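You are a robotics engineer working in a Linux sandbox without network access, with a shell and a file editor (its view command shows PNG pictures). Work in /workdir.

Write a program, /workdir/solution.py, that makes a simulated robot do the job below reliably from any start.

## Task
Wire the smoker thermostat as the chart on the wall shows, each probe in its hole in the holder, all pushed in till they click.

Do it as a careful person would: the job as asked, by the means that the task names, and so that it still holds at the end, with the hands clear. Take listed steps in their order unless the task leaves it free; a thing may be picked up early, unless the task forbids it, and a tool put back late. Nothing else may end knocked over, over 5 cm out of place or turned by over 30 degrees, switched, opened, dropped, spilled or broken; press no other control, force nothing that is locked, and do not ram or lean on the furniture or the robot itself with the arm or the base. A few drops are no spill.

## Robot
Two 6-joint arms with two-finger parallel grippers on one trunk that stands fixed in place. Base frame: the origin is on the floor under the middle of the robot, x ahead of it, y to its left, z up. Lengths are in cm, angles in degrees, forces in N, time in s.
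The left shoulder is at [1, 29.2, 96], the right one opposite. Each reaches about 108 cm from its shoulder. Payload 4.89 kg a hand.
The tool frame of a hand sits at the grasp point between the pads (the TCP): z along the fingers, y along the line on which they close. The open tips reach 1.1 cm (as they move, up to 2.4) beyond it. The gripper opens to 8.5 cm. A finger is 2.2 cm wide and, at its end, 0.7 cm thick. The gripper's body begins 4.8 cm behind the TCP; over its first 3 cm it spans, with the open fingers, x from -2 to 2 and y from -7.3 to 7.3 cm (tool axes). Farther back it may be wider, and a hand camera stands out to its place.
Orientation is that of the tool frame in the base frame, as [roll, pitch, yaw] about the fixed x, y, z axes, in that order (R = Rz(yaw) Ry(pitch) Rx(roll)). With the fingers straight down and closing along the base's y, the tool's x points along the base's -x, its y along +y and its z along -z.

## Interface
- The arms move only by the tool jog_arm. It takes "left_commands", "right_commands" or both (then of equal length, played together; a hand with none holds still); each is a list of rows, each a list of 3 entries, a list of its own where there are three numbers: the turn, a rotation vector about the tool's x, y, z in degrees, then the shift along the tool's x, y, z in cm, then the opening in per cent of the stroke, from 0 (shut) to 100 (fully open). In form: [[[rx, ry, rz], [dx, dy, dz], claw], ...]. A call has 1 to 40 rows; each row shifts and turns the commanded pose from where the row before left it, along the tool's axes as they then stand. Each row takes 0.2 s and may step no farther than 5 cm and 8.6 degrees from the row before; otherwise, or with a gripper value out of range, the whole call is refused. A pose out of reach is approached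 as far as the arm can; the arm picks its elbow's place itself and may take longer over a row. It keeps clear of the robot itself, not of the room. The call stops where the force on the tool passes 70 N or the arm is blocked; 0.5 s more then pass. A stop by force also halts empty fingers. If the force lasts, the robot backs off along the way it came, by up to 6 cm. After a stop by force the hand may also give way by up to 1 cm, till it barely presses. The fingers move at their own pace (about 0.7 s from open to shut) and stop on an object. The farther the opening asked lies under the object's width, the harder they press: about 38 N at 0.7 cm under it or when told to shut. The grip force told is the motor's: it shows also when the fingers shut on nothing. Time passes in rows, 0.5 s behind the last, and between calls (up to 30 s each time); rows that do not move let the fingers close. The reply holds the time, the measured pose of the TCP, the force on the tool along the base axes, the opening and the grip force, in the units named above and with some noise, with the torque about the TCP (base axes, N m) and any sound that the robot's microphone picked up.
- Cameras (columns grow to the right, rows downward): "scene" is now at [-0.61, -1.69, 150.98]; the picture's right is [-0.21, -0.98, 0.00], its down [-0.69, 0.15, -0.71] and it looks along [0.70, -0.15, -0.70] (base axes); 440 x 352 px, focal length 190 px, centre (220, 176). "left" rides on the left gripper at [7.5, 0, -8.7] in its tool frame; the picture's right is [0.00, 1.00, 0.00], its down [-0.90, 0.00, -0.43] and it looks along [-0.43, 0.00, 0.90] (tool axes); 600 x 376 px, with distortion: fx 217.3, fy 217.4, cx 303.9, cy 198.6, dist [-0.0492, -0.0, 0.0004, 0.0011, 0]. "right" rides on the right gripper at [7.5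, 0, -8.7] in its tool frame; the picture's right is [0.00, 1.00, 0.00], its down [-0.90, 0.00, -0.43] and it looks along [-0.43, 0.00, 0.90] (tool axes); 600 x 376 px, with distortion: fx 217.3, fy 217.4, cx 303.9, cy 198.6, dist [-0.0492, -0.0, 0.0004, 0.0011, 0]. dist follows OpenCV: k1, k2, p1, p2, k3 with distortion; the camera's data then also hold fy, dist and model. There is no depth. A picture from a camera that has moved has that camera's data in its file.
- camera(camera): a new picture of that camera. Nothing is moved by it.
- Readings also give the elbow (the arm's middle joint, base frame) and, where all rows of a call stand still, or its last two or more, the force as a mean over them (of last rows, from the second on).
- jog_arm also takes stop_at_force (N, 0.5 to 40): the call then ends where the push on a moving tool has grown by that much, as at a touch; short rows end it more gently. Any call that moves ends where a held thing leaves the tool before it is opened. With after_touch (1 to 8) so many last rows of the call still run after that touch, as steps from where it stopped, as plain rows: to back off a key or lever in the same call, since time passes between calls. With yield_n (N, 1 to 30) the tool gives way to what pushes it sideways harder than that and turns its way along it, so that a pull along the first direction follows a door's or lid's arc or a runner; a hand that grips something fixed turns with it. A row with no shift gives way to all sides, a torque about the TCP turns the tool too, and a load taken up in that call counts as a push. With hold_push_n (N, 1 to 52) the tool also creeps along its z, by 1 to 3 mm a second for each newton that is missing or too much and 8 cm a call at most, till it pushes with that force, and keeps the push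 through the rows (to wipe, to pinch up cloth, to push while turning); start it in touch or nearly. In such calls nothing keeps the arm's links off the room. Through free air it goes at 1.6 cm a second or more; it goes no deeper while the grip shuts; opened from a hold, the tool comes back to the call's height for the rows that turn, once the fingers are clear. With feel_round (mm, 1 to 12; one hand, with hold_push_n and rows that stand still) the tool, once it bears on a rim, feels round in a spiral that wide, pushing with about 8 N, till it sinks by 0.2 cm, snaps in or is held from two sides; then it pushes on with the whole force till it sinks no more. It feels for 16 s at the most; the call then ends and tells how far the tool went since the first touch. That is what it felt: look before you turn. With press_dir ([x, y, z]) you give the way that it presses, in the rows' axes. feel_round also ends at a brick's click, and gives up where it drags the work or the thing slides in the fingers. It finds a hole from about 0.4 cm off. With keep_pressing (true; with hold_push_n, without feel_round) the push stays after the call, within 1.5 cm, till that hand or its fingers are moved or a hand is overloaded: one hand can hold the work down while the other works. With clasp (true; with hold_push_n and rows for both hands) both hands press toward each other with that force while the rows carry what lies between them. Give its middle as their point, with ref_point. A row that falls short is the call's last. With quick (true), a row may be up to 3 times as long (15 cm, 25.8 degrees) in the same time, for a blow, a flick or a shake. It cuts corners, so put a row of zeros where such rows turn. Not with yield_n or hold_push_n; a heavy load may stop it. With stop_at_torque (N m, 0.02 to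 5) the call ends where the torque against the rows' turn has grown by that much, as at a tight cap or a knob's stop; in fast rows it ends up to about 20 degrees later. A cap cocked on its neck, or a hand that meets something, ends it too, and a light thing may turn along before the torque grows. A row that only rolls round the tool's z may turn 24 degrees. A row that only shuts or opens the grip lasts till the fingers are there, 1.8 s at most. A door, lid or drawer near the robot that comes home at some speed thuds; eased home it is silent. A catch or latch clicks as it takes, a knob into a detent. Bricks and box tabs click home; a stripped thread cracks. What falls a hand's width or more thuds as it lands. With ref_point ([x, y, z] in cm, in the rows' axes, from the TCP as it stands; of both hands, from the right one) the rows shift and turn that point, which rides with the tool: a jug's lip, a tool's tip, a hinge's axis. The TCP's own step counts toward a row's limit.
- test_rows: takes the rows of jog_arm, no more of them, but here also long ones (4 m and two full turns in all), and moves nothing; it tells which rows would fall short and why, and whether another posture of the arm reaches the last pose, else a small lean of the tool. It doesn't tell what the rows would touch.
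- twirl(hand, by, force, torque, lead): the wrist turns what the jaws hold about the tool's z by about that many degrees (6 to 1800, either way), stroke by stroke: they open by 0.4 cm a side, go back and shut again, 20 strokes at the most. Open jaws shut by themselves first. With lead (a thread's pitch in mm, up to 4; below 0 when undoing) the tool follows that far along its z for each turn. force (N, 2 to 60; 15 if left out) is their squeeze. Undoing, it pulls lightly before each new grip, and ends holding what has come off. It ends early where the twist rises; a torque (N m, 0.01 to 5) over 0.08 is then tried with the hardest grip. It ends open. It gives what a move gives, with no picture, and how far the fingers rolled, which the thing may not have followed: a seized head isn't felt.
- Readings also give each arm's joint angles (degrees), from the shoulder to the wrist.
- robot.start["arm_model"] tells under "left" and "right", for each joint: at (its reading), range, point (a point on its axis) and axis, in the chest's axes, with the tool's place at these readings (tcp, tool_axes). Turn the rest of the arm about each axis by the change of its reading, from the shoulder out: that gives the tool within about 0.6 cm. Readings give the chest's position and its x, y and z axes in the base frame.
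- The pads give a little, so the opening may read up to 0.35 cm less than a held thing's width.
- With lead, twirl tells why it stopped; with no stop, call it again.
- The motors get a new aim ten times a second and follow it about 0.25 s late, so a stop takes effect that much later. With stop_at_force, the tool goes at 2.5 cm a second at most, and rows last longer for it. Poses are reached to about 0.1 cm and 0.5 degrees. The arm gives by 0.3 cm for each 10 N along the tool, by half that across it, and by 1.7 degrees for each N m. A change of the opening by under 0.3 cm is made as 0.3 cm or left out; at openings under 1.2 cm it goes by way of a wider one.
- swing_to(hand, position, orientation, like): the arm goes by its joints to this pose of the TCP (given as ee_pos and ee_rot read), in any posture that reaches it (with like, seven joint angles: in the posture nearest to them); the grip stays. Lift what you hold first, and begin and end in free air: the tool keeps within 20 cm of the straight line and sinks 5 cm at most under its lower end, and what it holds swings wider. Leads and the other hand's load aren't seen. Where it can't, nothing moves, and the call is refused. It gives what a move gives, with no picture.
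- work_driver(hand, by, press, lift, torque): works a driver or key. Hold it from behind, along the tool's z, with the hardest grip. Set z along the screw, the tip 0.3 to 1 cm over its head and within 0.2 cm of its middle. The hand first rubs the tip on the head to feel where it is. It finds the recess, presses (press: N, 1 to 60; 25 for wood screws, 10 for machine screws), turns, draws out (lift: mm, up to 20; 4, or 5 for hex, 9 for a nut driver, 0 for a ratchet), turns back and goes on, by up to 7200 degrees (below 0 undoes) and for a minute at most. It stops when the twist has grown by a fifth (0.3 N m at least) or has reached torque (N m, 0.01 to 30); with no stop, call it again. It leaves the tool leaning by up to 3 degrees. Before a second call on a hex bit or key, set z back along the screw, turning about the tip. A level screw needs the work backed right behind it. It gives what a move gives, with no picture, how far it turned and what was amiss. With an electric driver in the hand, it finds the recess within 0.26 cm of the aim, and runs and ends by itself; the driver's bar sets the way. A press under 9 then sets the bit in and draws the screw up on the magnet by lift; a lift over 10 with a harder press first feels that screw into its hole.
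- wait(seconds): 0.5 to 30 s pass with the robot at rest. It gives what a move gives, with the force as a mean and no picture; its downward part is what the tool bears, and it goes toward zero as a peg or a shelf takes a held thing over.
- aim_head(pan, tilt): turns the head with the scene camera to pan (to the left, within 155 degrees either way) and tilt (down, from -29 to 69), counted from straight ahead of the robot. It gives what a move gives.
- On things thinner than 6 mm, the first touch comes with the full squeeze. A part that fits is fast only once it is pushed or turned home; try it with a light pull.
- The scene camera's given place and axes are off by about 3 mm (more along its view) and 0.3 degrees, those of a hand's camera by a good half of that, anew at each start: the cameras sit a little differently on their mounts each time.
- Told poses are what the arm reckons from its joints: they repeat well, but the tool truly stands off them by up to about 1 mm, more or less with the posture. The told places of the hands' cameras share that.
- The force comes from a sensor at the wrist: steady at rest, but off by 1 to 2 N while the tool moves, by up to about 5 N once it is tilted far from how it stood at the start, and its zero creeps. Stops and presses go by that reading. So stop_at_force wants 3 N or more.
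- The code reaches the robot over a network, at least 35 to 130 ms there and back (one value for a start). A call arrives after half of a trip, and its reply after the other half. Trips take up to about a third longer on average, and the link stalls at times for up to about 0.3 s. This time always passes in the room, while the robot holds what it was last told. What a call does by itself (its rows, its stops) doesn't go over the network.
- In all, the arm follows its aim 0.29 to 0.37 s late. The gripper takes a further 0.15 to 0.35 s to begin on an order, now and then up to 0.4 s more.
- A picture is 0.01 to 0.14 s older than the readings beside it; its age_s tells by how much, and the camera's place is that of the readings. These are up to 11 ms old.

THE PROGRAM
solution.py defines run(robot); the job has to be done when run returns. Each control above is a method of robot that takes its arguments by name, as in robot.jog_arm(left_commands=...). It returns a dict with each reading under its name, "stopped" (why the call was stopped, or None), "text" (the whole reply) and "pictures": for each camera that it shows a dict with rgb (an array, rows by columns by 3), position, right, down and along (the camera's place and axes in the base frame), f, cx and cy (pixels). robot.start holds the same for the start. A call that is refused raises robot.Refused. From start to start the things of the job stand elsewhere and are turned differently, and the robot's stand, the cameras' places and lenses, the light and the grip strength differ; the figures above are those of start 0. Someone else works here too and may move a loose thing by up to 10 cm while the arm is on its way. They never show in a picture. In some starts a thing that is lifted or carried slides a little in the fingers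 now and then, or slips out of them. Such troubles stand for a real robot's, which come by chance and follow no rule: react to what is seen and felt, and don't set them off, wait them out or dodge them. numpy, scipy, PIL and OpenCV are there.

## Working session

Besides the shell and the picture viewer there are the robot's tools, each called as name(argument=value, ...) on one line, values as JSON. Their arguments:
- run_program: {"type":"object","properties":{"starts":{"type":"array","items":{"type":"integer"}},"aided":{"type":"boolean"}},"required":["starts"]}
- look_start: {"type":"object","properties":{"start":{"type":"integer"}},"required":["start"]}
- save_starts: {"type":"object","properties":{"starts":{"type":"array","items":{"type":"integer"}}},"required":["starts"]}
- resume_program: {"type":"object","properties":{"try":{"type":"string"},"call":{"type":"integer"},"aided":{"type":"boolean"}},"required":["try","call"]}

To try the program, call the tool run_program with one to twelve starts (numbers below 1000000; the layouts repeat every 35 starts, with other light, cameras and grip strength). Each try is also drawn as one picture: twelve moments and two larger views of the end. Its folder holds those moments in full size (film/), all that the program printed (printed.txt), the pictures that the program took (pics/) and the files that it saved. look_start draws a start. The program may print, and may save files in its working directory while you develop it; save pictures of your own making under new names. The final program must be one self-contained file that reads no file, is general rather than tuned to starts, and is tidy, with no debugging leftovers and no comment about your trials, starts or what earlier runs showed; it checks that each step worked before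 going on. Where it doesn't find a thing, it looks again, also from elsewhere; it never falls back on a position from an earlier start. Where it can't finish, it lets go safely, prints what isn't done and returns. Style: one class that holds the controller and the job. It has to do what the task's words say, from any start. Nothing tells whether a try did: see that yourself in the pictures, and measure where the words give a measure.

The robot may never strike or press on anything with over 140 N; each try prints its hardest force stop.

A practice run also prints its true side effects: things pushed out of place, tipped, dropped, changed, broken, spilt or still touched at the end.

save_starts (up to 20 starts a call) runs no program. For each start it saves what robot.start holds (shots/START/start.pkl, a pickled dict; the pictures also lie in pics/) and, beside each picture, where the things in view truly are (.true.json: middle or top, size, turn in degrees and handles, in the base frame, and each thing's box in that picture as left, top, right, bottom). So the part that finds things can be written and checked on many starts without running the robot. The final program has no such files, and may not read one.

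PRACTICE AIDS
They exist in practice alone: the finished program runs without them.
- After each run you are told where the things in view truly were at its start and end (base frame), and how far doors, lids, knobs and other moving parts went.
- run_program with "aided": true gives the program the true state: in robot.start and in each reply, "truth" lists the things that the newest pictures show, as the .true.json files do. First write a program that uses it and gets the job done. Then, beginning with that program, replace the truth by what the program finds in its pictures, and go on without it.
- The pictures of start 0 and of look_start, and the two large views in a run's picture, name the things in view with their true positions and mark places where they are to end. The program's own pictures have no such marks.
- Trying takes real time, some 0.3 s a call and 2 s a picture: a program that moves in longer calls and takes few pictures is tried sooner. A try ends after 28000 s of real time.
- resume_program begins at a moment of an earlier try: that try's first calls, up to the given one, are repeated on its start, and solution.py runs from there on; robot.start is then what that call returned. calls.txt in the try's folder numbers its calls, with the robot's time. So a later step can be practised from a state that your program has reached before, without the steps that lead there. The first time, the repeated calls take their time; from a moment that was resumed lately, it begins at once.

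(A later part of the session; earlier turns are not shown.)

```bash
cd /workdir; sed -n 1,380p main.py
```

```text
"""Wire the smoker thermostat as the chart on the wall shows.

Lengths are in cm, angles in degrees, forces in N. Once the row of devices is found, all
geometry is in the bench frame: its origin lies on the bench top under the PIT socket,
x points into the sockets, y to the left and z up.
"""
from itertools import product
from types import SimpleNamespace

import cv2
import numpy as np
from scipy.optimize import least_squares
from scipy.spatial.transform import Rotation


class ThermostatWiring:
    # The wall chart: each lead's thermostat socket and its other socket, in working order.
    CHART = {"blue": ("FLAT", "HOLDER C"), "red": ("PIT", "HOLDER B"), "yellow": ("POINT", "HOLDER A"),
             "white": ("FAN", "BLOWER"), "black": ("POWER", "BATTERY")}

    # The sockets: place along the row of devices, and length of the pin that each one takes.
    BARREL, JACK, PROBE = 1.0, 1.4, 5.0
    SOCKETS = {"BATTERY": (26.0, BARREL), "BLOWER": (15.8, BARREL), "POWER": (7.6, BARREL), "FAN": (3.8, BARREL),
               "PIT": (0.0, JACK), "FLAT": (-3.8, JACK), "POINT": (-7.6, JACK),
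               "HOLDER A": (-14.0, PROBE), "HOLDER B": (-18.2, PROBE), "HOLDER C": (-22.4, PROBE)}
    SOCKET_HEIGHT = 5.0
    BENCH_HEIGHT = 74.0

    # Where the two ends of a lead may wait, to the right of all sockets, as (x, y, heading).
    SIDING = (-5.5, -31.5, -25.0), (-6.5, -26.5, -10.0)

    # Fixed things to keep clear of, each as its lowest and highest corner.
    DEVICES = [((0, 21.7, 0), (9.7, 30.2, 8.5)), ((0, 11.3, 0), (12, 20.2, 12)), ((3, 13, 0), (9, 18.5, 16)),
               ((0, -10, 0), (13, 10, 12)), ((0, -24.8, 0), (9.7, -11.8, 8.5))]
    BENCH = ((-26.3, -53, -9), (20.5, 35.3, 9))
    DOORWAY = [((-199, -99, -99), (99, -56, 199)), ((-199, -99, -99), (-38, -44, 199))]
    ROOM = DOORWAY + [((21.5, -99, -99), (99, 99, 199)), ((-45, 39, 0), (22, 99, 5))]

    # The arm's thickness at twelve places from the elbow to the wrist and at the last two joints.
    ARM_RADII = np.array([7.0, *[5.2] * 8, 7.6, 8.2, 8.2, 6.0, 6.0])
    ARM_MARGIN = 1.0

    # A lead's end, measured from the middle of its handle: boot, handle and pin in a line.
    HANDLE, HANDLE_RADIUS, BOOT, BOOT_RADIUS, CABLE_RADIUS = 1.5, 0.68, 1.0, 0.36, 0.19

    PROBE_SIGN = 0.065      # least contrast of a probe's rod against the wood

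    # The gripper.
    STROKE, FINGER_REACH = 8.5, 2.46
    TILTS = 15.0, 8.0       # forward leans of the fingers with which a plug can be pushed in
    GRIP_BACK = 0.25        # the pads sit this far behind the handle's middle
    CAMERA = np.array([7.5, 0.0, -8.7])
    HOVER, CARRY, CLEAR, CRUISE = 7.0, 9.0, 15.5, 21.0

    # Forces at which a move ends: in transit, at a touch, trying a pin, and pushing a plug home.
    GUARD, TOUCH, POKE, PUSH = 6.0, 5.0, 9.0, 30.0

    # Where to try the pin (y, z) round a socket's place; a plug shifts in the fingers mostly up or down.
    SEARCH = [(0, 0), (0, 0.27), (0, -0.27), (0.25, 0), (-0.25, 0), (0, 0.54), (0, -0.54), (0, 0.81), (0, -0.81)]

    def __init__(self, robot):
        self.robot = robot
        self.state = robot.start
        self.arms = robot.start["arm_model"]
        self.chest = np.array(robot.start["chest position"]), np.array(robot.start["chest axes"]).T
        self.origin, self.axes = np.array([0.0, 0.0, self.BENCH_HEIGHT]), np.eye(3)
        self.aim = {hand: self.pose(hand) for hand in self.arms}
        self.opening = dict.fromkeys(self.arms, self.STROKE)
        self.camera_shift = dict.fromkeys(self.arms, 0.0)
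        self.socket_shifts = []
        self.working = None
        self.seated, self.doubtful = set(), set()
        self.clicked = False
        self.random = np.random.default_rng(0)

    # ------------------------------------------------------------------ moving

    @staticmethod
    def attitude(heading, tilt):
        """Fingers down and leaning by tilt toward the heading, with the hand camera trailing."""
        return Rotation.from_euler("yz", [180 - tilt, heading], degrees=True).as_matrix()

    @staticmethod
    def heading_of(rotation):
        return np.degrees(np.arctan2(-rotation[0, 1], rotation[1, 1]))

    @staticmethod
    def direction(heading, pitch=0.0):
        heading, pitch = np.radians([heading, pitch])
        return np.array([np.cos(heading) * np.cos(pitch), np.sin(heading) * np.cos(pitch), np.sin(pitch)])

    @staticmethod
    def wrap(angle):
        return (angle + 180.0) % 360.0 - 180.0

    def pose(self, hand):
        turn = Rotation.from_euler("xyz", self.state[hand + "_ee_rot"], degrees=True).as_matrix()
        return (np.array(self.state[hand + "_ee_pos"]) - self.origin) @ self.axes, self.axes.T @ turn

    def jog(self, hand, steps, **options):
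        """Play (turn, shift) steps with the present opening; tells whether they ran to their end."""
        claw = 100 * self.opening[hand] / self.STROKE
        rows = [[list(map(float, turn)), list(map(float, shift)), claw] for turn, shift in steps]
        for first in range(0, len(rows), 40):
            self.state = self.robot.jog_arm(**{hand + "_commands": rows[first:first + 40]}, **options)
            heard = str(self.state.get("heard"))
            self.clicked |= "snap" in heard or "click" in heard
            # A snagged cable may have loosened any plug that is in.
            if "pop" in heard or self.state["stopped"] and options in ({}, {"stop_at_force": self.GUARD}):
                self.doubtful |= self.seated
            if self.state["stopped"]:
                self.aim[hand] = self.pose(hand)
                return False
        return True

    def move(self, hand, position, rotation=None, guard=None, step=3.0):
        """Go straight, swerving only to keep the arm off the door frame; a guard ends it at that force."""
        start, frame = self.aim[hand]
        rotation = frame if rotation is None else rotation
        turn = Rotation.from_matrix(frame.T @ rotation).as_rotvec(degrees=True)
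        count = int(max(np.linalg.norm(position - start) / step, np.linalg.norm(turn) / (4 if guard else 7))) + 1
        steps, last, swerve = [], start, np.zeros(3)
        for point in np.linspace(start, position, count + 1)[1:]:
            turned = frame @ Rotation.from_rotvec(turn / count, degrees=True).as_matrix()
            posture = self.posture(hand, point + swerve, turned)
            if posture:
                lack = self.ARM_MARGIN - self.arm_clearance(posture[1], self.DOORWAY)
                swerve[1] = max(0.0, swerve[1] + np.clip(1.3 * lack, -1.5, 1.5))
            steps.append((turn / count, frame.T @ (point + swerve - last)))
            last, frame = point + swerve, turned
        if not self.jog(hand, steps, **({"stop_at_force": guard} if guard else {})):
            return False
        # The pose told scatters round the commanded one, so the aim follows it only in part.
        reached, frame = self.pose(hand)
        miss, twist = reached - position, Rotation.from_matrix(frame @ rotation.T).as_rotvec()
        gain = 0.3 if np.linalg.norm(miss) < 0.25 and np.linalg.norm(twist) < 0.02 else 1.0
        self.aim[hand] = position + gain * miss, Rotation.from_rotvec(gain * twist).as_matrix() @ rotation
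        return np.linalg.norm(miss) < 1.0 + swerve[1]

    def shift(self, hand, by, **options):
        return self.move(hand, self.aim[hand][0] + by, **options)

    def set_opening(self, hand, opening):
        if opening != self.opening[hand]:
            self.opening[hand] = opening
            self.jog(hand, [(np.zeros(3), np.zeros(3))])

    def rise(self, hand):
        """Take the hand up, and a little away from the devices, till it is over them."""
        for _ in range(4):
            x, _, z = self.aim[hand][0]
            if z > self.CLEAR - 1:
                return
            if not self.shift(hand, [np.clip(-4.5 - x, -2, 0), 0, self.CLEAR - z], guard=self.GUARD):
                self.give_way(hand)

    def give_way(self, hand):
        """Follow the pull of a cable that has caught on the hand, as far as there is room."""
        pull = np.array(self.state[hand + "_contact_force"]) @ self.axes * [1, 1, 0]
        position, rotation = self.aim[hand]
        if np.linalg.norm(pull) > 1.5:
            position = position + 2 * pull / np.linalg.norm(pull)
            if self.hand_clearance(position, rotation, self.state[hand + "_opening"]) > 0.3:
                self.move(hand, position, guard=self.GUARD)

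    def travel(self, hand, position, rotation):
        """Take the empty hand to a pose, going over the devices and with the other hand out of the way."""
        if self.working not in (None, hand):
            self.park(self.working)
        self.working = hand
        self.rise(hand)
        start, frame = self.aim[hand]
        above = np.array([position[0], position[1], max(position[2], self.CLEAR)])
        headings = self.heading_of(frame), self.heading_of(rotation)
        if np.ptp(headings) > 170:
            self.move(hand, (start + above) / 2, self.attitude(np.mean(headings), 5))
        if not self.move(hand, above, rotation):
            return False
        return above[2] == position[2] or self.move(hand, position, guard=self.TOUCH)

    def park(self, hand):
        self.rise(hand)
        place = np.array([50.0, 32.0, 107.0] if hand == "left" else [42.0, -32.0, 109.0])
        self.move(hand, (place - self.origin) @ self.axes, self.attitude(0, 0))
        self.working = None

    # ------------------------------------------------------------------ reach and clearance

    def chain(self, hand, angles):
        """The tool's pose, and a point on each joint's axis and that axis, in the chest's frame."""
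        arm = self.arms[hand]
        points, axes = np.array(arm["point"]), np.array(arm["axis"])
        turns = Rotation.from_rotvec(axes * (angles - arm["at"])[:, None], degrees=True).as_matrix()
        frame, offset = np.eye(3), np.zeros(3)
        for joint, turn in enumerate(turns):
            point = points[joint].copy()
            points[joint], axes[joint] = frame @ point + offset, frame @ axes[joint]
            offset, frame = offset + frame @ (point - turn @ point), frame @ turn
        return frame @ arm["tcp"] + offset, frame @ np.transpose(arm["tool_axes"]), points, axes

    def posture(self, hand, position, rotation):
        """Joint angles and joint places for a pose, or None if the arm doesn't reach it with ease."""
        chest, chest_axes = self.chest
        goal = (self.axes @ position + self.origin - chest) @ chest_axes
        goal_frame = chest_axes.T @ self.axes @ rotation
        heading = self.heading_of(goal_frame)
        angles = np.array([10.0, 40.0, 0.0, 80.0, 125.0, 90.0, 10 + (heading if hand == "left" else -heading)])
        for _ in range(25):
            tool, frame, points, axes = self.chain(hand, angles)
            error = np.r_[goal - tool, 30 * Rotation.from_matrix(goal_frame @ frame.T).as_rotvec()]
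            if np.linalg.norm(error) < 0.1:
                low, high = np.transpose(self.arms[hand]["range"])
                if angles[3] < 22 or np.any((low < high) & ((angles < low + 4) | (angles > high - 4))):
                    return None
                return angles, (points @ chest_axes.T + chest - self.origin) @ self.axes
            jacobian = np.vstack([np.cross(axes, tool - points).T, 30 * axes.T])
            change = np.degrees(np.linalg.solve(jacobian.T @ jacobian + 0.5 * np.eye(7), jacobian.T @ error))
            angles = angles + change * min(1.0, 20 / np.abs(change).max())
        return None

    def outline(self, z, opening):
        """Half the gripper's size along the tool's x and y at the tool's z."""
        levels, gap = [-24, -14, -8.5, -7.8, -5.5, -3, -1.4, 0.5, self.FINGER_REACH], opening / 2
        return (np.interp(z, levels, [5, 4, 3.8, 2, 2, 1.9, 1.4, 1.1, 1.1]),
                np.interp(z, levels, [5, 4, 6.3, *[6.3 + gap / 4] * 2, gap + 3.8, gap + 1.9, gap + 1.2, gap + 0.7]))

    def hull(self, opening):
        """Points on the gripper and its camera, in the tool's frame."""
        z = np.r_[np.linspace(self.FINGER_REACH, -9, 13), -11, -14, -19, -24]
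        deep, wide = self.outline(z, opening)
        sides = [np.c_[i * deep, j * wide, z] for i, j in product((-1, 0, 1), (-1, -0.5, 0, 0.5, 1))]
        return np.vstack([*sides, list(product((6, 10), (-2.5, 2.5), (-7.5, -13)))])

    @staticmethod
    def distance(points, boxes):
        """Each point's distance from the nearest box, below zero inside one."""
        low, high = np.transpose(np.array(boxes, float), (1, 0, 2))
        out = np.maximum(low - points[:, None], points[:, None] - high)
        return (np.linalg.norm(np.maximum(out, 0), axis=2) + np.minimum(out.max(2), 0)).min(1)

    def seated_plugs(self):
        return [((-4.5, y - 0.7, 4.2), (0, y + 0.7, 5.7)) for y, _ in map(self.SOCKETS.get, self.seated)]

    def hand_clearance(self, position, rotation, opening):
        points = self.hull(opening) @ rotation.T + position
        return self.distance(points, self.DEVICES + self.ROOM + self.seated_plugs()).min()

    def arm_clearance(self, joints, boxes):
        links = np.vstack([np.linspace(joints[3], joints[4], 12), joints[5:]])
        return (self.distance(links, boxes) - self.ARM_RADII).min()

    def arm_cost(self, hand, position, rotation):
        """How strained the arm is at a pose; infinite if it is out of reach or too near the room."""
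        posture = self.posture(hand, position, rotation)
        room = self.arm_clearance(posture[1], self.ROOM + self.DEVICES) if posture else 0.0
        if room < self.ARM_MARGIN + 0.3:
            return np.inf
        return max(0.0, 3.0 - room) + max(0.0, 50 - posture[0][3]) / 8

    # ------------------------------------------------------------------ pictures

    def look(self, hand):
        """A picture of the hand's camera, with the camera's and the tool's pose in the bench frame."""
        picture = self.robot.camera(camera=hand)["pictures"][hand]
        return SimpleNamespace(
            log=np.log(cv2.GaussianBlur(picture["rgb"].astype(np.float32), (0, 0), 0.7) + 6),
            eye=(picture["position"] - self.origin) @ self.axes + self.camera_shift[hand] * self.pose(hand)[1][:, 1],
            frame=np.array([picture["right"], picture["down"], picture["along"]]) @ self.axes,
            lens=np.array([[picture["f"], 0, picture["cx"]], [0, picture.get("fy", picture["f"]), picture["cy"]],
                           [0, 0, 1.0]]),
            dist=np.array(picture.get("dist", np.zeros(5)), float), tool=self.pose(hand),
            opening=self.state[hand + "_opening"])

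    @staticmethod
    def project(view, points):
        x, y, z = np.moveaxis((points - view.eye) @ view.frame.T, -1, 0)
        x, y = x / np.maximum(z, 1e-3), y / np.maximum(z, 1e-3)
        k1, k2, p1, p2, k3 = view.dist
        r = np.minimum(x * x + y * y, 5.0)
        scale = 1 + r * (k1 + r * (k2 + r * k3))
        x, y = x * scale + 2 * p1 * x * y + p2 * (r + 2 * x * x), y * scale + p1 * (r + 2 * y * y) + 2 * p2 * x * y
        return x * view.lens[0, 0] + view.lens[0, 2], y * view.lens[1, 1] + view.lens[1, 2]

    @staticmethod
    def rays(view, u, v):
        flat = cv2.undistortPoints(np.c_[u, v].astype(float)[:, None], view.lens, view.dist)[:, 0]
        rays = np.c_[flat, np.ones(len(flat))] @ view.frame
        return rays / np.linalg.norm(rays, axis=1, keepdims=True)

    def sample(self, view, layer, points):
        """A picture layer's values at a two-dimensional array of points."""
        u, v = self.project(view, points)
        return cv2.remap(layer, u.astype(np.float32), v.astype(np.float32), cv2.INTER_LINEAR)

    def visible(self, view, points):
        """Which points lie in the picture and not behind the gripper."""
        u, v = self.project(view, points)
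        seen = (u > 1) & (v > 1) & (u < view.log.shape[1] - 2) & (v < view.log.shape[0] - 2)
        position, rotation = view.tool
        eye, sight = (view.eye - position) @ rotation, (points - view.eye) @ rotation
        for plane in (2.0, 1.1, 0.0, -1.1):
            share = (plane - eye[0]) / np.minimum(sight[..., 0], -1e-6)
            y, z = np.abs(eye[1] + share * sight[..., 1]), eye[2] + share * sight[..., 2]
            deep, wide = self.outline(z, view.opening)
            gap = (y < view.opening / 2 - 0.25) & (z > -3.6)
            seen &= (share > 1) | (z > self.FINGER_REACH + 0.3) | (y > wide + 0.4) | (deep < plane) | gap
        return seen

    @staticmethod
    def raster(x, y, z):
        return np.squeeze(np.stack(np.meshgrid(x, y, z, indexing="ij"), -1))

    def centre_camera(self, hand, view):
        """Correct the camera's sideways place on the hand, so that the two fingers mirror each other."""
        position, rotation = view.tool
        fingers = self.raster(1.1, np.linspace(-8, 8, 801), np.arange(-3, 1.3, 0.1)) @ rotation.T + position
        light = self.sample(view, view.log[..., 1], fingers)
        edges = np.gradient(np.minimum(light, np.percentile(light, 10) + 1.2), axis=0)
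        steps = np.arange(-60, 61)
        shift = -0.01 * steps[np.argmin([np.sum(edges * np.roll(edges[::-1], step, 0)) for step in steps])]
        self.camera_shift[hand] += shift
        view.eye = view.eye + shift * rotation[:, 1]
        return view

    def open_bench(self, view, screens):
        """The pixels that show the bench top or what is on it, rather than the gripper or one of the screens."""
        rows, columns = np.indices(view.log.shape[:2])
        rays = self.rays(view, columns.ravel(), rows.ravel())
        points = view.eye + rays * (view.eye[2] - self.HANDLE_RADIUS) / np.maximum(-rays[:, 2:], 1e-3)
        seen = self.visible(view, points) & (self.distance(points, [self.BENCH]) < 0)
        for low, high in screens:
            planes = (np.array([np.subtract(low, 0.25), np.add(high, 0.25)])[:, None] - view.eye) / (rays + 1e-9)
            seen &= planes.min(0).max(1) > planes.max(0).min(1)
        return seen.reshape(rows.shape).astype(np.float32)

    def classify(self, view, with_seated=False):
        """Add to the view how much each pixel looks like each lead, judged against the wood round it."""
        view.bench = self.open_bench(view, self.DEVICES + ([] if with_seated else self.seated_plugs()))
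        red, green, blue = np.moveaxis(view.log, -1, 0)
        features = np.dstack([red - green, blue - green, view.log.max(2)])
        off = features - np.median(features[view.bench > 0], axis=0)
        wood = view.bench * (np.abs(off[..., 0]) < 0.09) * (np.abs(off[..., 1] + 0.03) < 0.15) * (off[..., 2] > -1.5)
        near = cv2.GaussianBlur(off * wood[..., None], (0, 0), 9) / (cv2.GaussianBlur(wood, (0, 0), 9) + 1e-4)[..., None]
        a, b, light = np.moveaxis(off - near, -1, 0)

        def ramp(value, low, high):
            return np.clip((value - low) / (high - low), 0, 1).astype(np.float32) * view.bench

        plain = ramp(a, -0.45, -0.33) * ramp(a, 0.2, 0.08) * ramp(b, 0.68, 0.54) * ramp(b, -0.25, -0.1)
        view.grey = np.clip(b, -0.1, 0.4).astype(np.float32) * plain
        view.dark = plain * ramp(light, -0.3, -0.75)
        sheen = ramp(b - a, 0.28, 0.4) * cv2.morphologyEx(view.dark, cv2.MORPH_CLOSE, np.ones((9, 9)))
        view.paint = {"red": ramp(a, 0.12, 0.5), "blue": ramp(b - a, 0.6, 1.1), "yellow": ramp(b, -0.1, -0.42),
                      "white": plain * ramp(b - a, 0.14, 0.42) * ramp(light, -0.35, -0.12),
                      "black": np.maximum(view.dark * ramp(b - a, 0.03, 0.25), sheen)}
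        view.clutter = np.max(list(view.paint.values()), axis=0)
        return view

    @staticmethod
    def foreign(view, colour):
        """How much each pixel looks like a coloured lead other than this one."""
        return np.max([view.paint[other] for other in ("red", "blue", "yellow") if other != colour], axis=0)

    def unveiled(self, view, colour):
        """A colour's layer, filled in from round about where another lead hides what is under it."""
        bare = 1 - cv2.dilate((self.foreign(view, colour) > 0.4).astype(np.float32), np.ones((3, 3)))
        around = cv2.GaussianBlur(view.paint[colour] * bare, (0, 0), 3) / (cv2.GaussianBlur(bare, (0, 0), 3) + 1e-2)
        return np.where(bare > 0, view.paint[colour], around)

    # ------------------------------------------------------------------ finding the sockets

    def find_battery(self, view):
        """The middle of the green battery's lower front edge, or None."""
        red, green, blue = np.moveaxis(view.log, -1, 0)
        mask = ((green - red > 0.03) & (green - blue > 0.2) & (green > 3.3)).astype(np.uint8)
        count, labels, stats, _ = cv2.connectedComponentsWithStats(cv2.morphologyEx(mask, cv2.MORPH_OPEN, np.ones((3, 3))))
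        blobs = [labels == label for label in range(1, count) if stats[label, cv2.CC_STAT_AREA] > 150]
        for blob in sorted(blobs, key=lambda blob: -np.mean((green - red)[blob])):
            rays = self.rays(view, *np.nonzero(blob)[::-1])
            if rays[:, 2].max() > -0.1:
```

```bash
cd /workdir; sed -n 380,720p main.py
```

```text
            if rays[:, 2].max() > -0.1:
                continue
            foot, top = (view.eye + rays * (height - view.eye[2]) / rays[:, 2:] for height in (0.0, 8.5))
            front, back = np.percentile(foot[:, 0], 0.5), np.percentile(top[:, 0], 99.5)
            right, left = np.percentile(foot[foot[:, 0] < front + 2, 1], [1, 99])
            if 6.0 < left - right < 11 and 5.0 < back - front < 13:
                return np.array([front, (left + right) / 2, 0.0])
        return None

    def find_holes(self, view):
        """Rays to the dark round spots on the device fronts."""
        scale = 20
        face = self.raster(0.0, np.arange(-30, 34, 1 / scale), self.SOCKET_HEIGHT + np.arange(-3.5, 3.5, 1 / scale))
        light = cv2.GaussianBlur(self.sample(view, view.log[..., 1], face), (0, 0), 0.1 * scale)
        turns = np.radians(np.arange(0, 360, 30))
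        ring = [np.roll(light, np.round(0.7 * scale * np.array([np.cos(t), np.sin(t)])).astype(int), (0, 1)) for t in turns]
        spot = np.min(ring, axis=0) - light - (np.max(ring, axis=0) - np.min(ring, axis=0)) / 2
        clear = cv2.erode(self.visible(view, face).astype(np.uint8), np.ones((19, 19)), borderValue=0)
        holes = []
        for i, j in np.argwhere((spot == cv2.dilate(spot, np.ones((21, 21)))) & (spot > 0.08) & (clear > 0)):
            patch = np.s_[i - 9:i + 10, j - 9:j + 10]
            depth = light[patch].max() - light[patch]
            weight = np.maximum(depth - depth[9, 9] / 2, 0)
            holes.append(np.tensordot(weight, face[patch]) / weight.sum() - view.eye)
        return np.reshape([hole / np.linalg.norm(hole) for hole in holes], (-1, 3))

    def socket_place(self, name):
        return np.array([0.0, self.SOCKETS[name][0], self.SOCKET_HEIGHT])

    def fit_sockets(self, views):
        """Shift and turn of the row of sockets that explain the holes in the views, or None."""
        sockets = np.array([self.socket_place(name) for name in self.SOCKETS])
        found = [(view.eye, ray) for view in views for ray in self.find_holes(view)]
        if len(found) < 6:
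            return None
        eyes, rays = map(np.array, zip(*found))

        def misses(guess):
            turn = Rotation.from_euler("z", guess[3], degrees=True).as_matrix()
            along = rays @ turn
            start = (eyes - guess[:3]) @ turn
            gaps = (start - along * start[:, :1] / along[:, :1])[:, None, 1:] - sockets[:, 1:]
            return gaps[np.arange(len(gaps)), np.linalg.norm(gaps, axis=2).argmin(1)]

        guess = min(((0.3 * x, 0.3 * y, 0, 0) for x, y in product(range(-8, 9), range(-6, 7))),
                    key=lambda guess: np.minimum(np.linalg.norm(misses(guess), axis=1), 0.7).sum())
        guess = least_squares(lambda guess: misses(guess).ravel(), guess, loss="cauchy", f_scale=0.08).x
        matched = np.linalg.norm(misses(guess), axis=1) < 0.2
        return guess if matched.sum() >= 6 and abs(guess[2]) < 0.8 else None

    def socket_views(self, hand, back):
        self.set_opening(hand, self.STROKE)
        for y in (21.0, 6.0) if hand == "left" else (-2.0, -16.0):
            if self.travel(hand, np.array([-back, y, 10.5]), self.attitude(0, 28)):
                yield self.centre_camera(hand, self.look(hand))

    def reframe(self, change):
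        """Shift the bench frame by x and y and turn it by the last entry of the change."""
        self.origin = self.origin + self.axes @ [change[0], change[1], 0]
        self.axes = self.axes @ Rotation.from_euler("z", change[-1], degrees=True).as_matrix()
        self.aim = {hand: self.pose(hand) for hand in self.arms}

    def locate(self):
        """Set the bench frame: roughly by the green battery, then by the sockets themselves."""
        for x, y in ((58, 8), (54, 22), (54, -4), (45, 10)):
            self.travel("left", np.array([x, y, self.BENCH_HEIGHT + 27]) - self.origin, self.attitude(0, 25))
            battery = self.find_battery(self.look("left"))
            if battery is None:
                continue
            self.reframe(battery - [0, self.SOCKETS["BATTERY"][0], 0])
            fit = self.fit_sockets(self.socket_views("left", 11.0))
            if fit is None:
                continue
            self.reframe(fit)
            # The other hand's camera errs in its own way, so the mean of the two is the better guess.
            fit = self.fit_sockets(self.socket_views("right", 9.0))
            if fit is not None:
                self.reframe(fit / 2)
            return
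        raise RuntimeError("the sockets were not found")

    # ------------------------------------------------------------------ finding the ends of a lead

    def spot_ends(self, view, colour, centre, reach):
        """Rough places and headings of that colour's handles within reach of the centre."""
        scale = 6
        x = np.arange(max(centre[0] - reach - 4, -33), min(centre[0] + reach + 4, 21), 1 / scale)
        y = np.arange(max(centre[1] - reach - 4, -56), min(centre[1] + reach + 4, 46), 1 / scale)
        bench = self.raster(x, y, self.HANDLE_RADIUS)
        paint, dark = (self.sample(view, layer, bench) for layer in (self.unveiled(view, colour), view.dark))
        dx, dy = np.mgrid[-4 * scale:4 * scale + 1, -4 * scale:4 * scale + 1] / scale
        scores = []
        for heading in range(0, 360, 10):
            cos, sin, _ = self.direction(heading)
            along, across = dx * cos + dy * sin, np.abs(dy * cos - dx * sin)

            def band(first, last, inner, outer):
                inside = (along > first) & (along < last) & (across >= inner) & (across < outer)
                return inside / inside.sum()

            body = (band(-1.4, 1.4, 0, 0.55) - 0.8 * band(-1.4, 1.4, 0.95, 1.4) - 0.25 * band(1.9, 3.0, 0, 0.5)
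                    + 0.15 * band(-3.8, -2.7, 0, 0.25))
            boot = 0.3 * band(-2.4, -1.6, 0, 0.3) - 0.15 * band(1.6, 2.4, 0, 0.3)
            scores.append(cv2.filter2D(paint, -1, body) + cv2.filter2D(dark, -1, boot))
        best, headings = np.max(scores, axis=0), 10.0 * np.argmax(scores, axis=0)
        flat = bench.reshape(-1, 3)
        free = (self.distance(flat, self.DEVICES) > 0.3) & (np.linalg.norm(flat[:, :2] - centre[:2], axis=1) < reach)
        best *= (free & (self.distance(flat, [self.BENCH]) < 0)).reshape(best.shape)
        peaks = np.argwhere((best == cv2.dilate(best, np.ones((13, 13)))) & (best > 0.45))
        return [SimpleNamespace(colour=colour, place=bench[i, j], heading=self.wrap(headings[i, j]), pitch=0.0)
                for i, j in sorted(peaks, key=lambda peak: -best[tuple(peak)])[:4]]

    def cover(self, eye, rays, place, axis, blur):
        """How far the handle, the boot and the start of the cable each fill the pixels with these rays."""
        cos = rays @ axis
        sin = np.sqrt(np.maximum(1 - cos ** 2, 1e-4))
        across = np.abs(np.cross(rays, axis) @ (eye - place)) / sin
        along = ((eye - place) @ axis - cos * (rays @ (eye - place))) / sin

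        def rod(first, last, radius):
            cap = np.abs(cos) * np.sqrt(np.maximum(radius ** 2 - across ** 2, 1e-3))
            past = np.abs(along - sin * (first + last) / 2) - sin * (last - first) / 2 - cap
            return (1 - np.tanh((across - radius) / blur)) * (1 - np.tanh(past / blur)) / 4

        rear = -self.HANDLE - self.BOOT
        handle, boot = rod(-self.HANDLE, self.HANDLE, self.HANDLE_RADIUS), rod(rear, -self.HANDLE, self.BOOT_RADIUS)
        cable = rod(rear - 0.8, rear, self.CABLE_RADIUS)
        if (eye - place) @ axis < -self.HANDLE:
            return handle * (1 - boot) * (1 - cable), boot * (1 - cable), cable
        return handle, boot * (1 - handle), cable * (1 - boot) * (1 - handle)

    def refine(self, end, views):
        """Fit the end's outline to the views; with one view it is taken to lie flat."""
        patches = []
        for view in views:
            depth = np.linalg.norm(end.place - view.eye)
            (u, v), radius = self.project(view, end.place), int(4.0 * view.lens[0, 0] / depth)
            rows, columns = np.mgrid[-radius:radius + 1, -radius:radius + 1].reshape(2, -1) + [[int(v)], [int(u)]]
            rays = self.rays(view, columns, rows)
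            wanted = np.sum(self.cover(view.eye, rays, end.place, self.direction(end.heading), 0.45), axis=0) > 0.03
            wanted &= view.bench[rows.clip(0, len(view.bench) - 1), columns.clip(0, len(view.bench.T) - 1)] > 0
            pixels = rows[wanted], columns[wanted]
            patches.append((view.eye, rays[wanted], self.unveiled(view, end.colour)[pixels], view.dark[pixels],
                            1.2 * depth / view.lens[0, 0]))
        stiffness = 100.0 if len(views) == 1 else 0.5

        def misfit(guess):
            errors = [stiffness * np.array([4 * (guess[2] - self.HANDLE_RADIUS), guess[4] / 4])]
            for eye, rays, paint, dark, blur in patches:
                handle, boot, cable = self.cover(eye, rays, guess[:3], self.direction(*guess[3:]), blur)
                if end.colour == "black":
                    errors.append(handle + boot + cable - paint)
                else:
                    errors += [handle + cable - paint, 0.5 * (boot - dark) * (1 - handle)]
            return np.concatenate(errors)

        fit = least_squares(misfit, [*end.place, end.heading, end.pitch], x_scale=[1, 1, 1, 20, 20], max_nfev=20).x
        match = 1.0
        for eye, rays, paint, _, blur in patches:
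            handle, boot, cable = self.cover(eye, rays, fit[:3], self.direction(*fit[3:]), blur)
            inside, outside = handle > 0.7, handle + boot + cable < 0.05
            match = min(match, paint[inside].mean() - paint[outside].mean() if inside.sum() > 40 and outside.any() else 0.0)
        if len(views) == 1:
            fit[2], fit[4] = self.HANDLE_RADIUS, 0.0
        end = SimpleNamespace(colour=end.colour, place=fit[:3], heading=self.wrap(fit[3]), pitch=fit[4], match=match)
        end.long_pin = self.long_pin(views[-1], end)
        return end

    def long_pin(self, view, end):
        """How clearly a probe's thin grey rod stands out ahead of the handle."""
        along, across = np.linspace(3.2, 6.0, 12)[:, None, None], np.array([-0.6, 0.0, 0.6])[:, None]
        best = 0.0
        for heading in end.heading + np.arange(-8, 9):
            points = end.place + along * self.direction(heading, end.pitch) + across * self.direction(heading + 90)
            right, middle, left = self.sample(view, view.grey, points).T
            best = max(best, np.percentile(middle - np.minimum(left, right), 30))
        return best

    def find_ends(self, views, colour, centre, reach):
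        ends = []
        for end in self.spot_ends(views[-1], colour, centre, reach):
            end = self.refine(end, views)
            if end.match > 0.5 and all(np.linalg.norm(end.place - other.place) > 1.2 for other in ends):
                ends.append(end)
        return sorted(ends, key=lambda end: -end.match)

    def trace_cable(self, view, end):
        """Places and headings along the cable behind an end, a centimetre apart."""
        place = end.place - (self.HANDLE + self.BOOT) * self.direction(end.heading)
        heading, trace = end.heading, []
        bends, paint = np.arange(-70, 71, 5), self.unveiled(view, end.colour)
        paint = np.maximum(paint, view.dark * (end.colour == "black"))
        paint = paint / 2 + cv2.dilate(paint, np.ones((3, 3)))
        for count in range(14):
            place[2] = max(self.CABLE_RADIUS, self.HANDLE_RADIUS - 0.15 * (count + 1))
            ways = np.array([-self.direction(heading + bend) for bend in bends])
            ahead = place + ways[:, None] * np.linspace(0.5, 1.5, 5)[:, None]
            fit = self.sample(view, paint, ahead).mean(1)
            best = np.argmax(fit * (1 - np.abs(bends) / 200))
            if fit[best] < 0.15:
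                break
            place, heading = place + ways[best], self.wrap(heading + bends[best])
            trace.append((place.copy(), heading))
        return trace

    def survey(self, hand, x, y):
        self.travel(hand, np.array([x, y, self.CRUISE]), self.attitude(0, 3))
        return self.classify(self.look(hand))

    def look_down(self, hand, place):
        """A picture from straight above a place, in which cables that hang show where they are."""
        eye = np.array([min(place[0], -5.0), place[1], self.CRUISE + 7])
        poses = [(eye - rotation @ self.CAMERA, rotation) for rotation in (self.attitude(turn, 5) for turn in (0, 90, -90))]
        costs = [self.arm_cost(hand, *pose) + 9 * (pose[0][0] > 0) for pose in poses]
        self.travel(hand, *poses[np.argmin(np.add(costs, [0, 1, 1]))])
        return self.look(hand)

    def nearer_hand(self, y):
        return "left" if y + self.origin[1] > -4 else "right"

    def search(self, colour, count):
        """Look from one place after another till that many loose ends of the lead are in view."""
        middle = np.mean([self.SOCKETS[name][0] for name in self.CHART[colour]])
        best = None, []
        for x, y in ((-12, middle), (-3, middle - 14), (-17, middle + 13), (-17, middle - 8), (-3, middle + 20)):
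            y = np.clip(y, -26, 34)
            view = self.survey(self.nearer_hand(y), x, y)
            ends = self.find_ends([view], colour, np.array([x, y]), 34)[:count]
            best = max(best, (view, ends), key=lambda found: len(found[1]))
            if len(ends) == count:
                break
        return best

    # ------------------------------------------------------------------ choosing a grip

    def share(self, view, layer, place, heading, along, across):
        """A picture layer's mean over a patch of bench that is given along and across a heading."""
        points = (np.array([place[0], place[1], 0.4]) + np.reshape(along, (-1, 1, 1)) * self.direction(heading)
                  + np.reshape(across, (-1, 1)) * self.direction(heading + 90))
        return np.mean(self.sample(view, layer, points))

    def grips(self, view, end):
        """Ways to take an end by its handle or cable, each with what speaks against it.

        The fingers come down at entry, along the end's axis, and slide from there to their place:
        that sweeps aside a cable which crosses the handle.
        """
        handle = end.place - self.GRIP_BACK * self.direction(end.heading, end.pitch)
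        holds = [(handle, end.heading, 0.0, skew, 0.0) for skew in (0, -15, 15, -40, 40)]
        holds += [(handle, end.heading, 0.0, 0, entry) for entry in (-2.5, -4.5, 3.0)]
        holds += [(place, heading, 3.5 + count, skew, 0.0) for skew in (0, -45, 45)
                  for count, (place, heading) in enumerate(self.trace_cable(view, end)) if count % 2]
        pad, foreign = np.linspace(-1.3, 1.3, 11), self.foreign(view, end.colour)
        for (place, heading, behind, skew, entry), opening in product(holds, (2.2, 3.0, 4.2)):
            if not 2.2 + abs(skew) / 21 * (not behind) <= opening <= 3.0 + abs(skew) / 30:
                continue
            reach = self.CABLE_RADIUS if behind else self.HANDLE_RADIUS
            swept = np.linspace(min(reach + 0.35 + abs(skew) / 40, opening / 2), opening / 2 + 0.9, 6)
            landing, crowd = (self.share(view, view.clutter, place, heading + skew, pad + at, np.r_[-swept, swept])
                              for at in (entry, 0.0))
            landing += self.share(view, foreign, place, heading + skew, pad + entry, np.linspace(-1, 1, 9))
            for flip, tilt in product((0, 180), (3.0,) if behind else (*self.TILTS, 0.0, -12.0, 30.0)):
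                rotation = self.attitude(heading + skew + flip, tilt)
                lowest = self.FINGER_REACH * rotation[2, 2] - 1.1 * abs(rotation[2, 0])
                depth = max((place[2] + lowest - 0.06) / rotation[2, 2], 1.6)
                direct = not (end.pitch or behind or flip) and tilt in self.TILTS and abs(skew) < 20
                detour = 0 if direct else 8 + 2 * bool(behind) + 0.15 * behind + flip / 180
                detour += abs(tilt - self.TILTS[0]) / 12
                yield SimpleNamespace(
                    end=end, place=place, behind=behind, flip=flip, tilt=tilt, opening=opening, direct=direct,
                    heading=self.wrap(heading + skew + flip), rotation=rotation, position=place - depth * rotation[:, 2],
                    entry=entry * self.direction(heading),
                    cost=detour + abs(skew) / 15 + abs(entry) / 4 + 0.5 * abs(opening - 3) + 20 * landing + 10 * crowd)

    def plan(self, view, choices, daring, hands):
        """The best grip for any of the (end, socket, cost) choices that an arm can carry out, or None."""
        options = []
        for end, socket, cost in choices:
            for grip in self.grips(view, end):
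                grip.socket = socket
                grip.cost += cost / (1 + daring) + daring * self.random.random()
                options.append(grip)
        at_socket = {(hand, socket, tilt): self.arm_cost(hand, *self.seat_pose(socket, tilt))
                     for hand, (_, socket, _), tilt in product(hands, choices, self.TILTS)}
        best = None
        for grip in sorted(options, key=lambda grip: grip.cost):
            if best and grip.cost >= best.cost:
                break
            path = [grip.position + grip.entry + [0, 0, height] for height in np.linspace(0, self.HOVER, 4)]
            room = min(self.hand_clearance(position, grip.rotation, grip.opening) for position in [grip.position, *path])
            if room < 0.3:
                continue
            for hand in hands:
                cost = grip.cost + max(0.0, 1.0 - room) + 0.7 * (hand != self.working)
                cost += max(self.arm_cost(hand, grip.position + [0, 0, height], grip.rotation) for height in (0, 13))
                direct = grip.direct and np.isfinite(at_socket[hand, grip.socket, grip.tilt])
                cost += at_socket[hand, grip.socket, grip.tilt] if direct else 8 * grip.direct
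                if cost < (best.cost if best else np.inf):
                    best = SimpleNamespace(**{**vars(grip), "hand": hand, "cost": cost, "direct": direct})
        return best

    def choices(self, ends, sockets):
        """Each end with its socket and a cost: for a long way, and for laying its cable over the other end."""
        if len(sockets) == 1:
            pairs = product(ends, sockets)
        elif self.SOCKETS[sockets[1]][1] != self.PROBE:
            pairs = zip(sorted(ends, key=lambda end: end.place[1]), sockets)
        elif len(ends) == 2:
            pairs = zip(sorted(ends, key=lambda end: end.long_pin), sockets)
        else:
            pairs = [(end, sockets[int(end.long_pin > self.PROBE_SIGN)]) for end in ends]
        choices, pairs = [], list(pairs)
        for end, socket in pairs:
            y, goal, gap = end.place[1], self.SOCKETS[socket][0], np.inf
            for other, other_socket in pairs:
                if other is not end:
                    tip = other.place + (self.HANDLE + self.SOCKETS[other_socket][1]) * self.direction(other.heading)
                    gap = np.min(np.sign(y - other.place[1]) * (goal - np.array([other.place[1], tip[1]])))
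            choices.append((end, socket, abs(goal - y) / 10 + 1.5 * np.clip(6 - gap, 0, 15)))
        return choices

    # ------------------------------------------------------------------ handling

    def holding(self, hand):
        return 1.2 < self.state[hand + "_opening"] < 1.55

    def approach(self, view, end, socket, hand, daring):
        """Choose the grip anew from straight above, then hover over it and check it; gives that grip or None."""
        above = self.classify(self.look_down(hand, end.place))
        ends = self.find_ends([above], end.colour, end.place, 3.0)
        if ends:
            view, end = above, ends[0]
        grip = self.plan(view, [(end, socket, 0.0)], daring, list(self.arms))
        if grip is None:
            return None
        self.set_opening(grip.hand, grip.opening)
        if not self.travel(grip.hand, grip.position + [0, 0, self.HOVER], grip.rotation):
            return None
        checked = self.check_grip(view, self.classify(self.look(grip.hand)), grip, daring)
        # An end that is half hidden may never pass the check, so after some failures the fingers try it anyway.
        grip = checked or (grip if daring else None)
```

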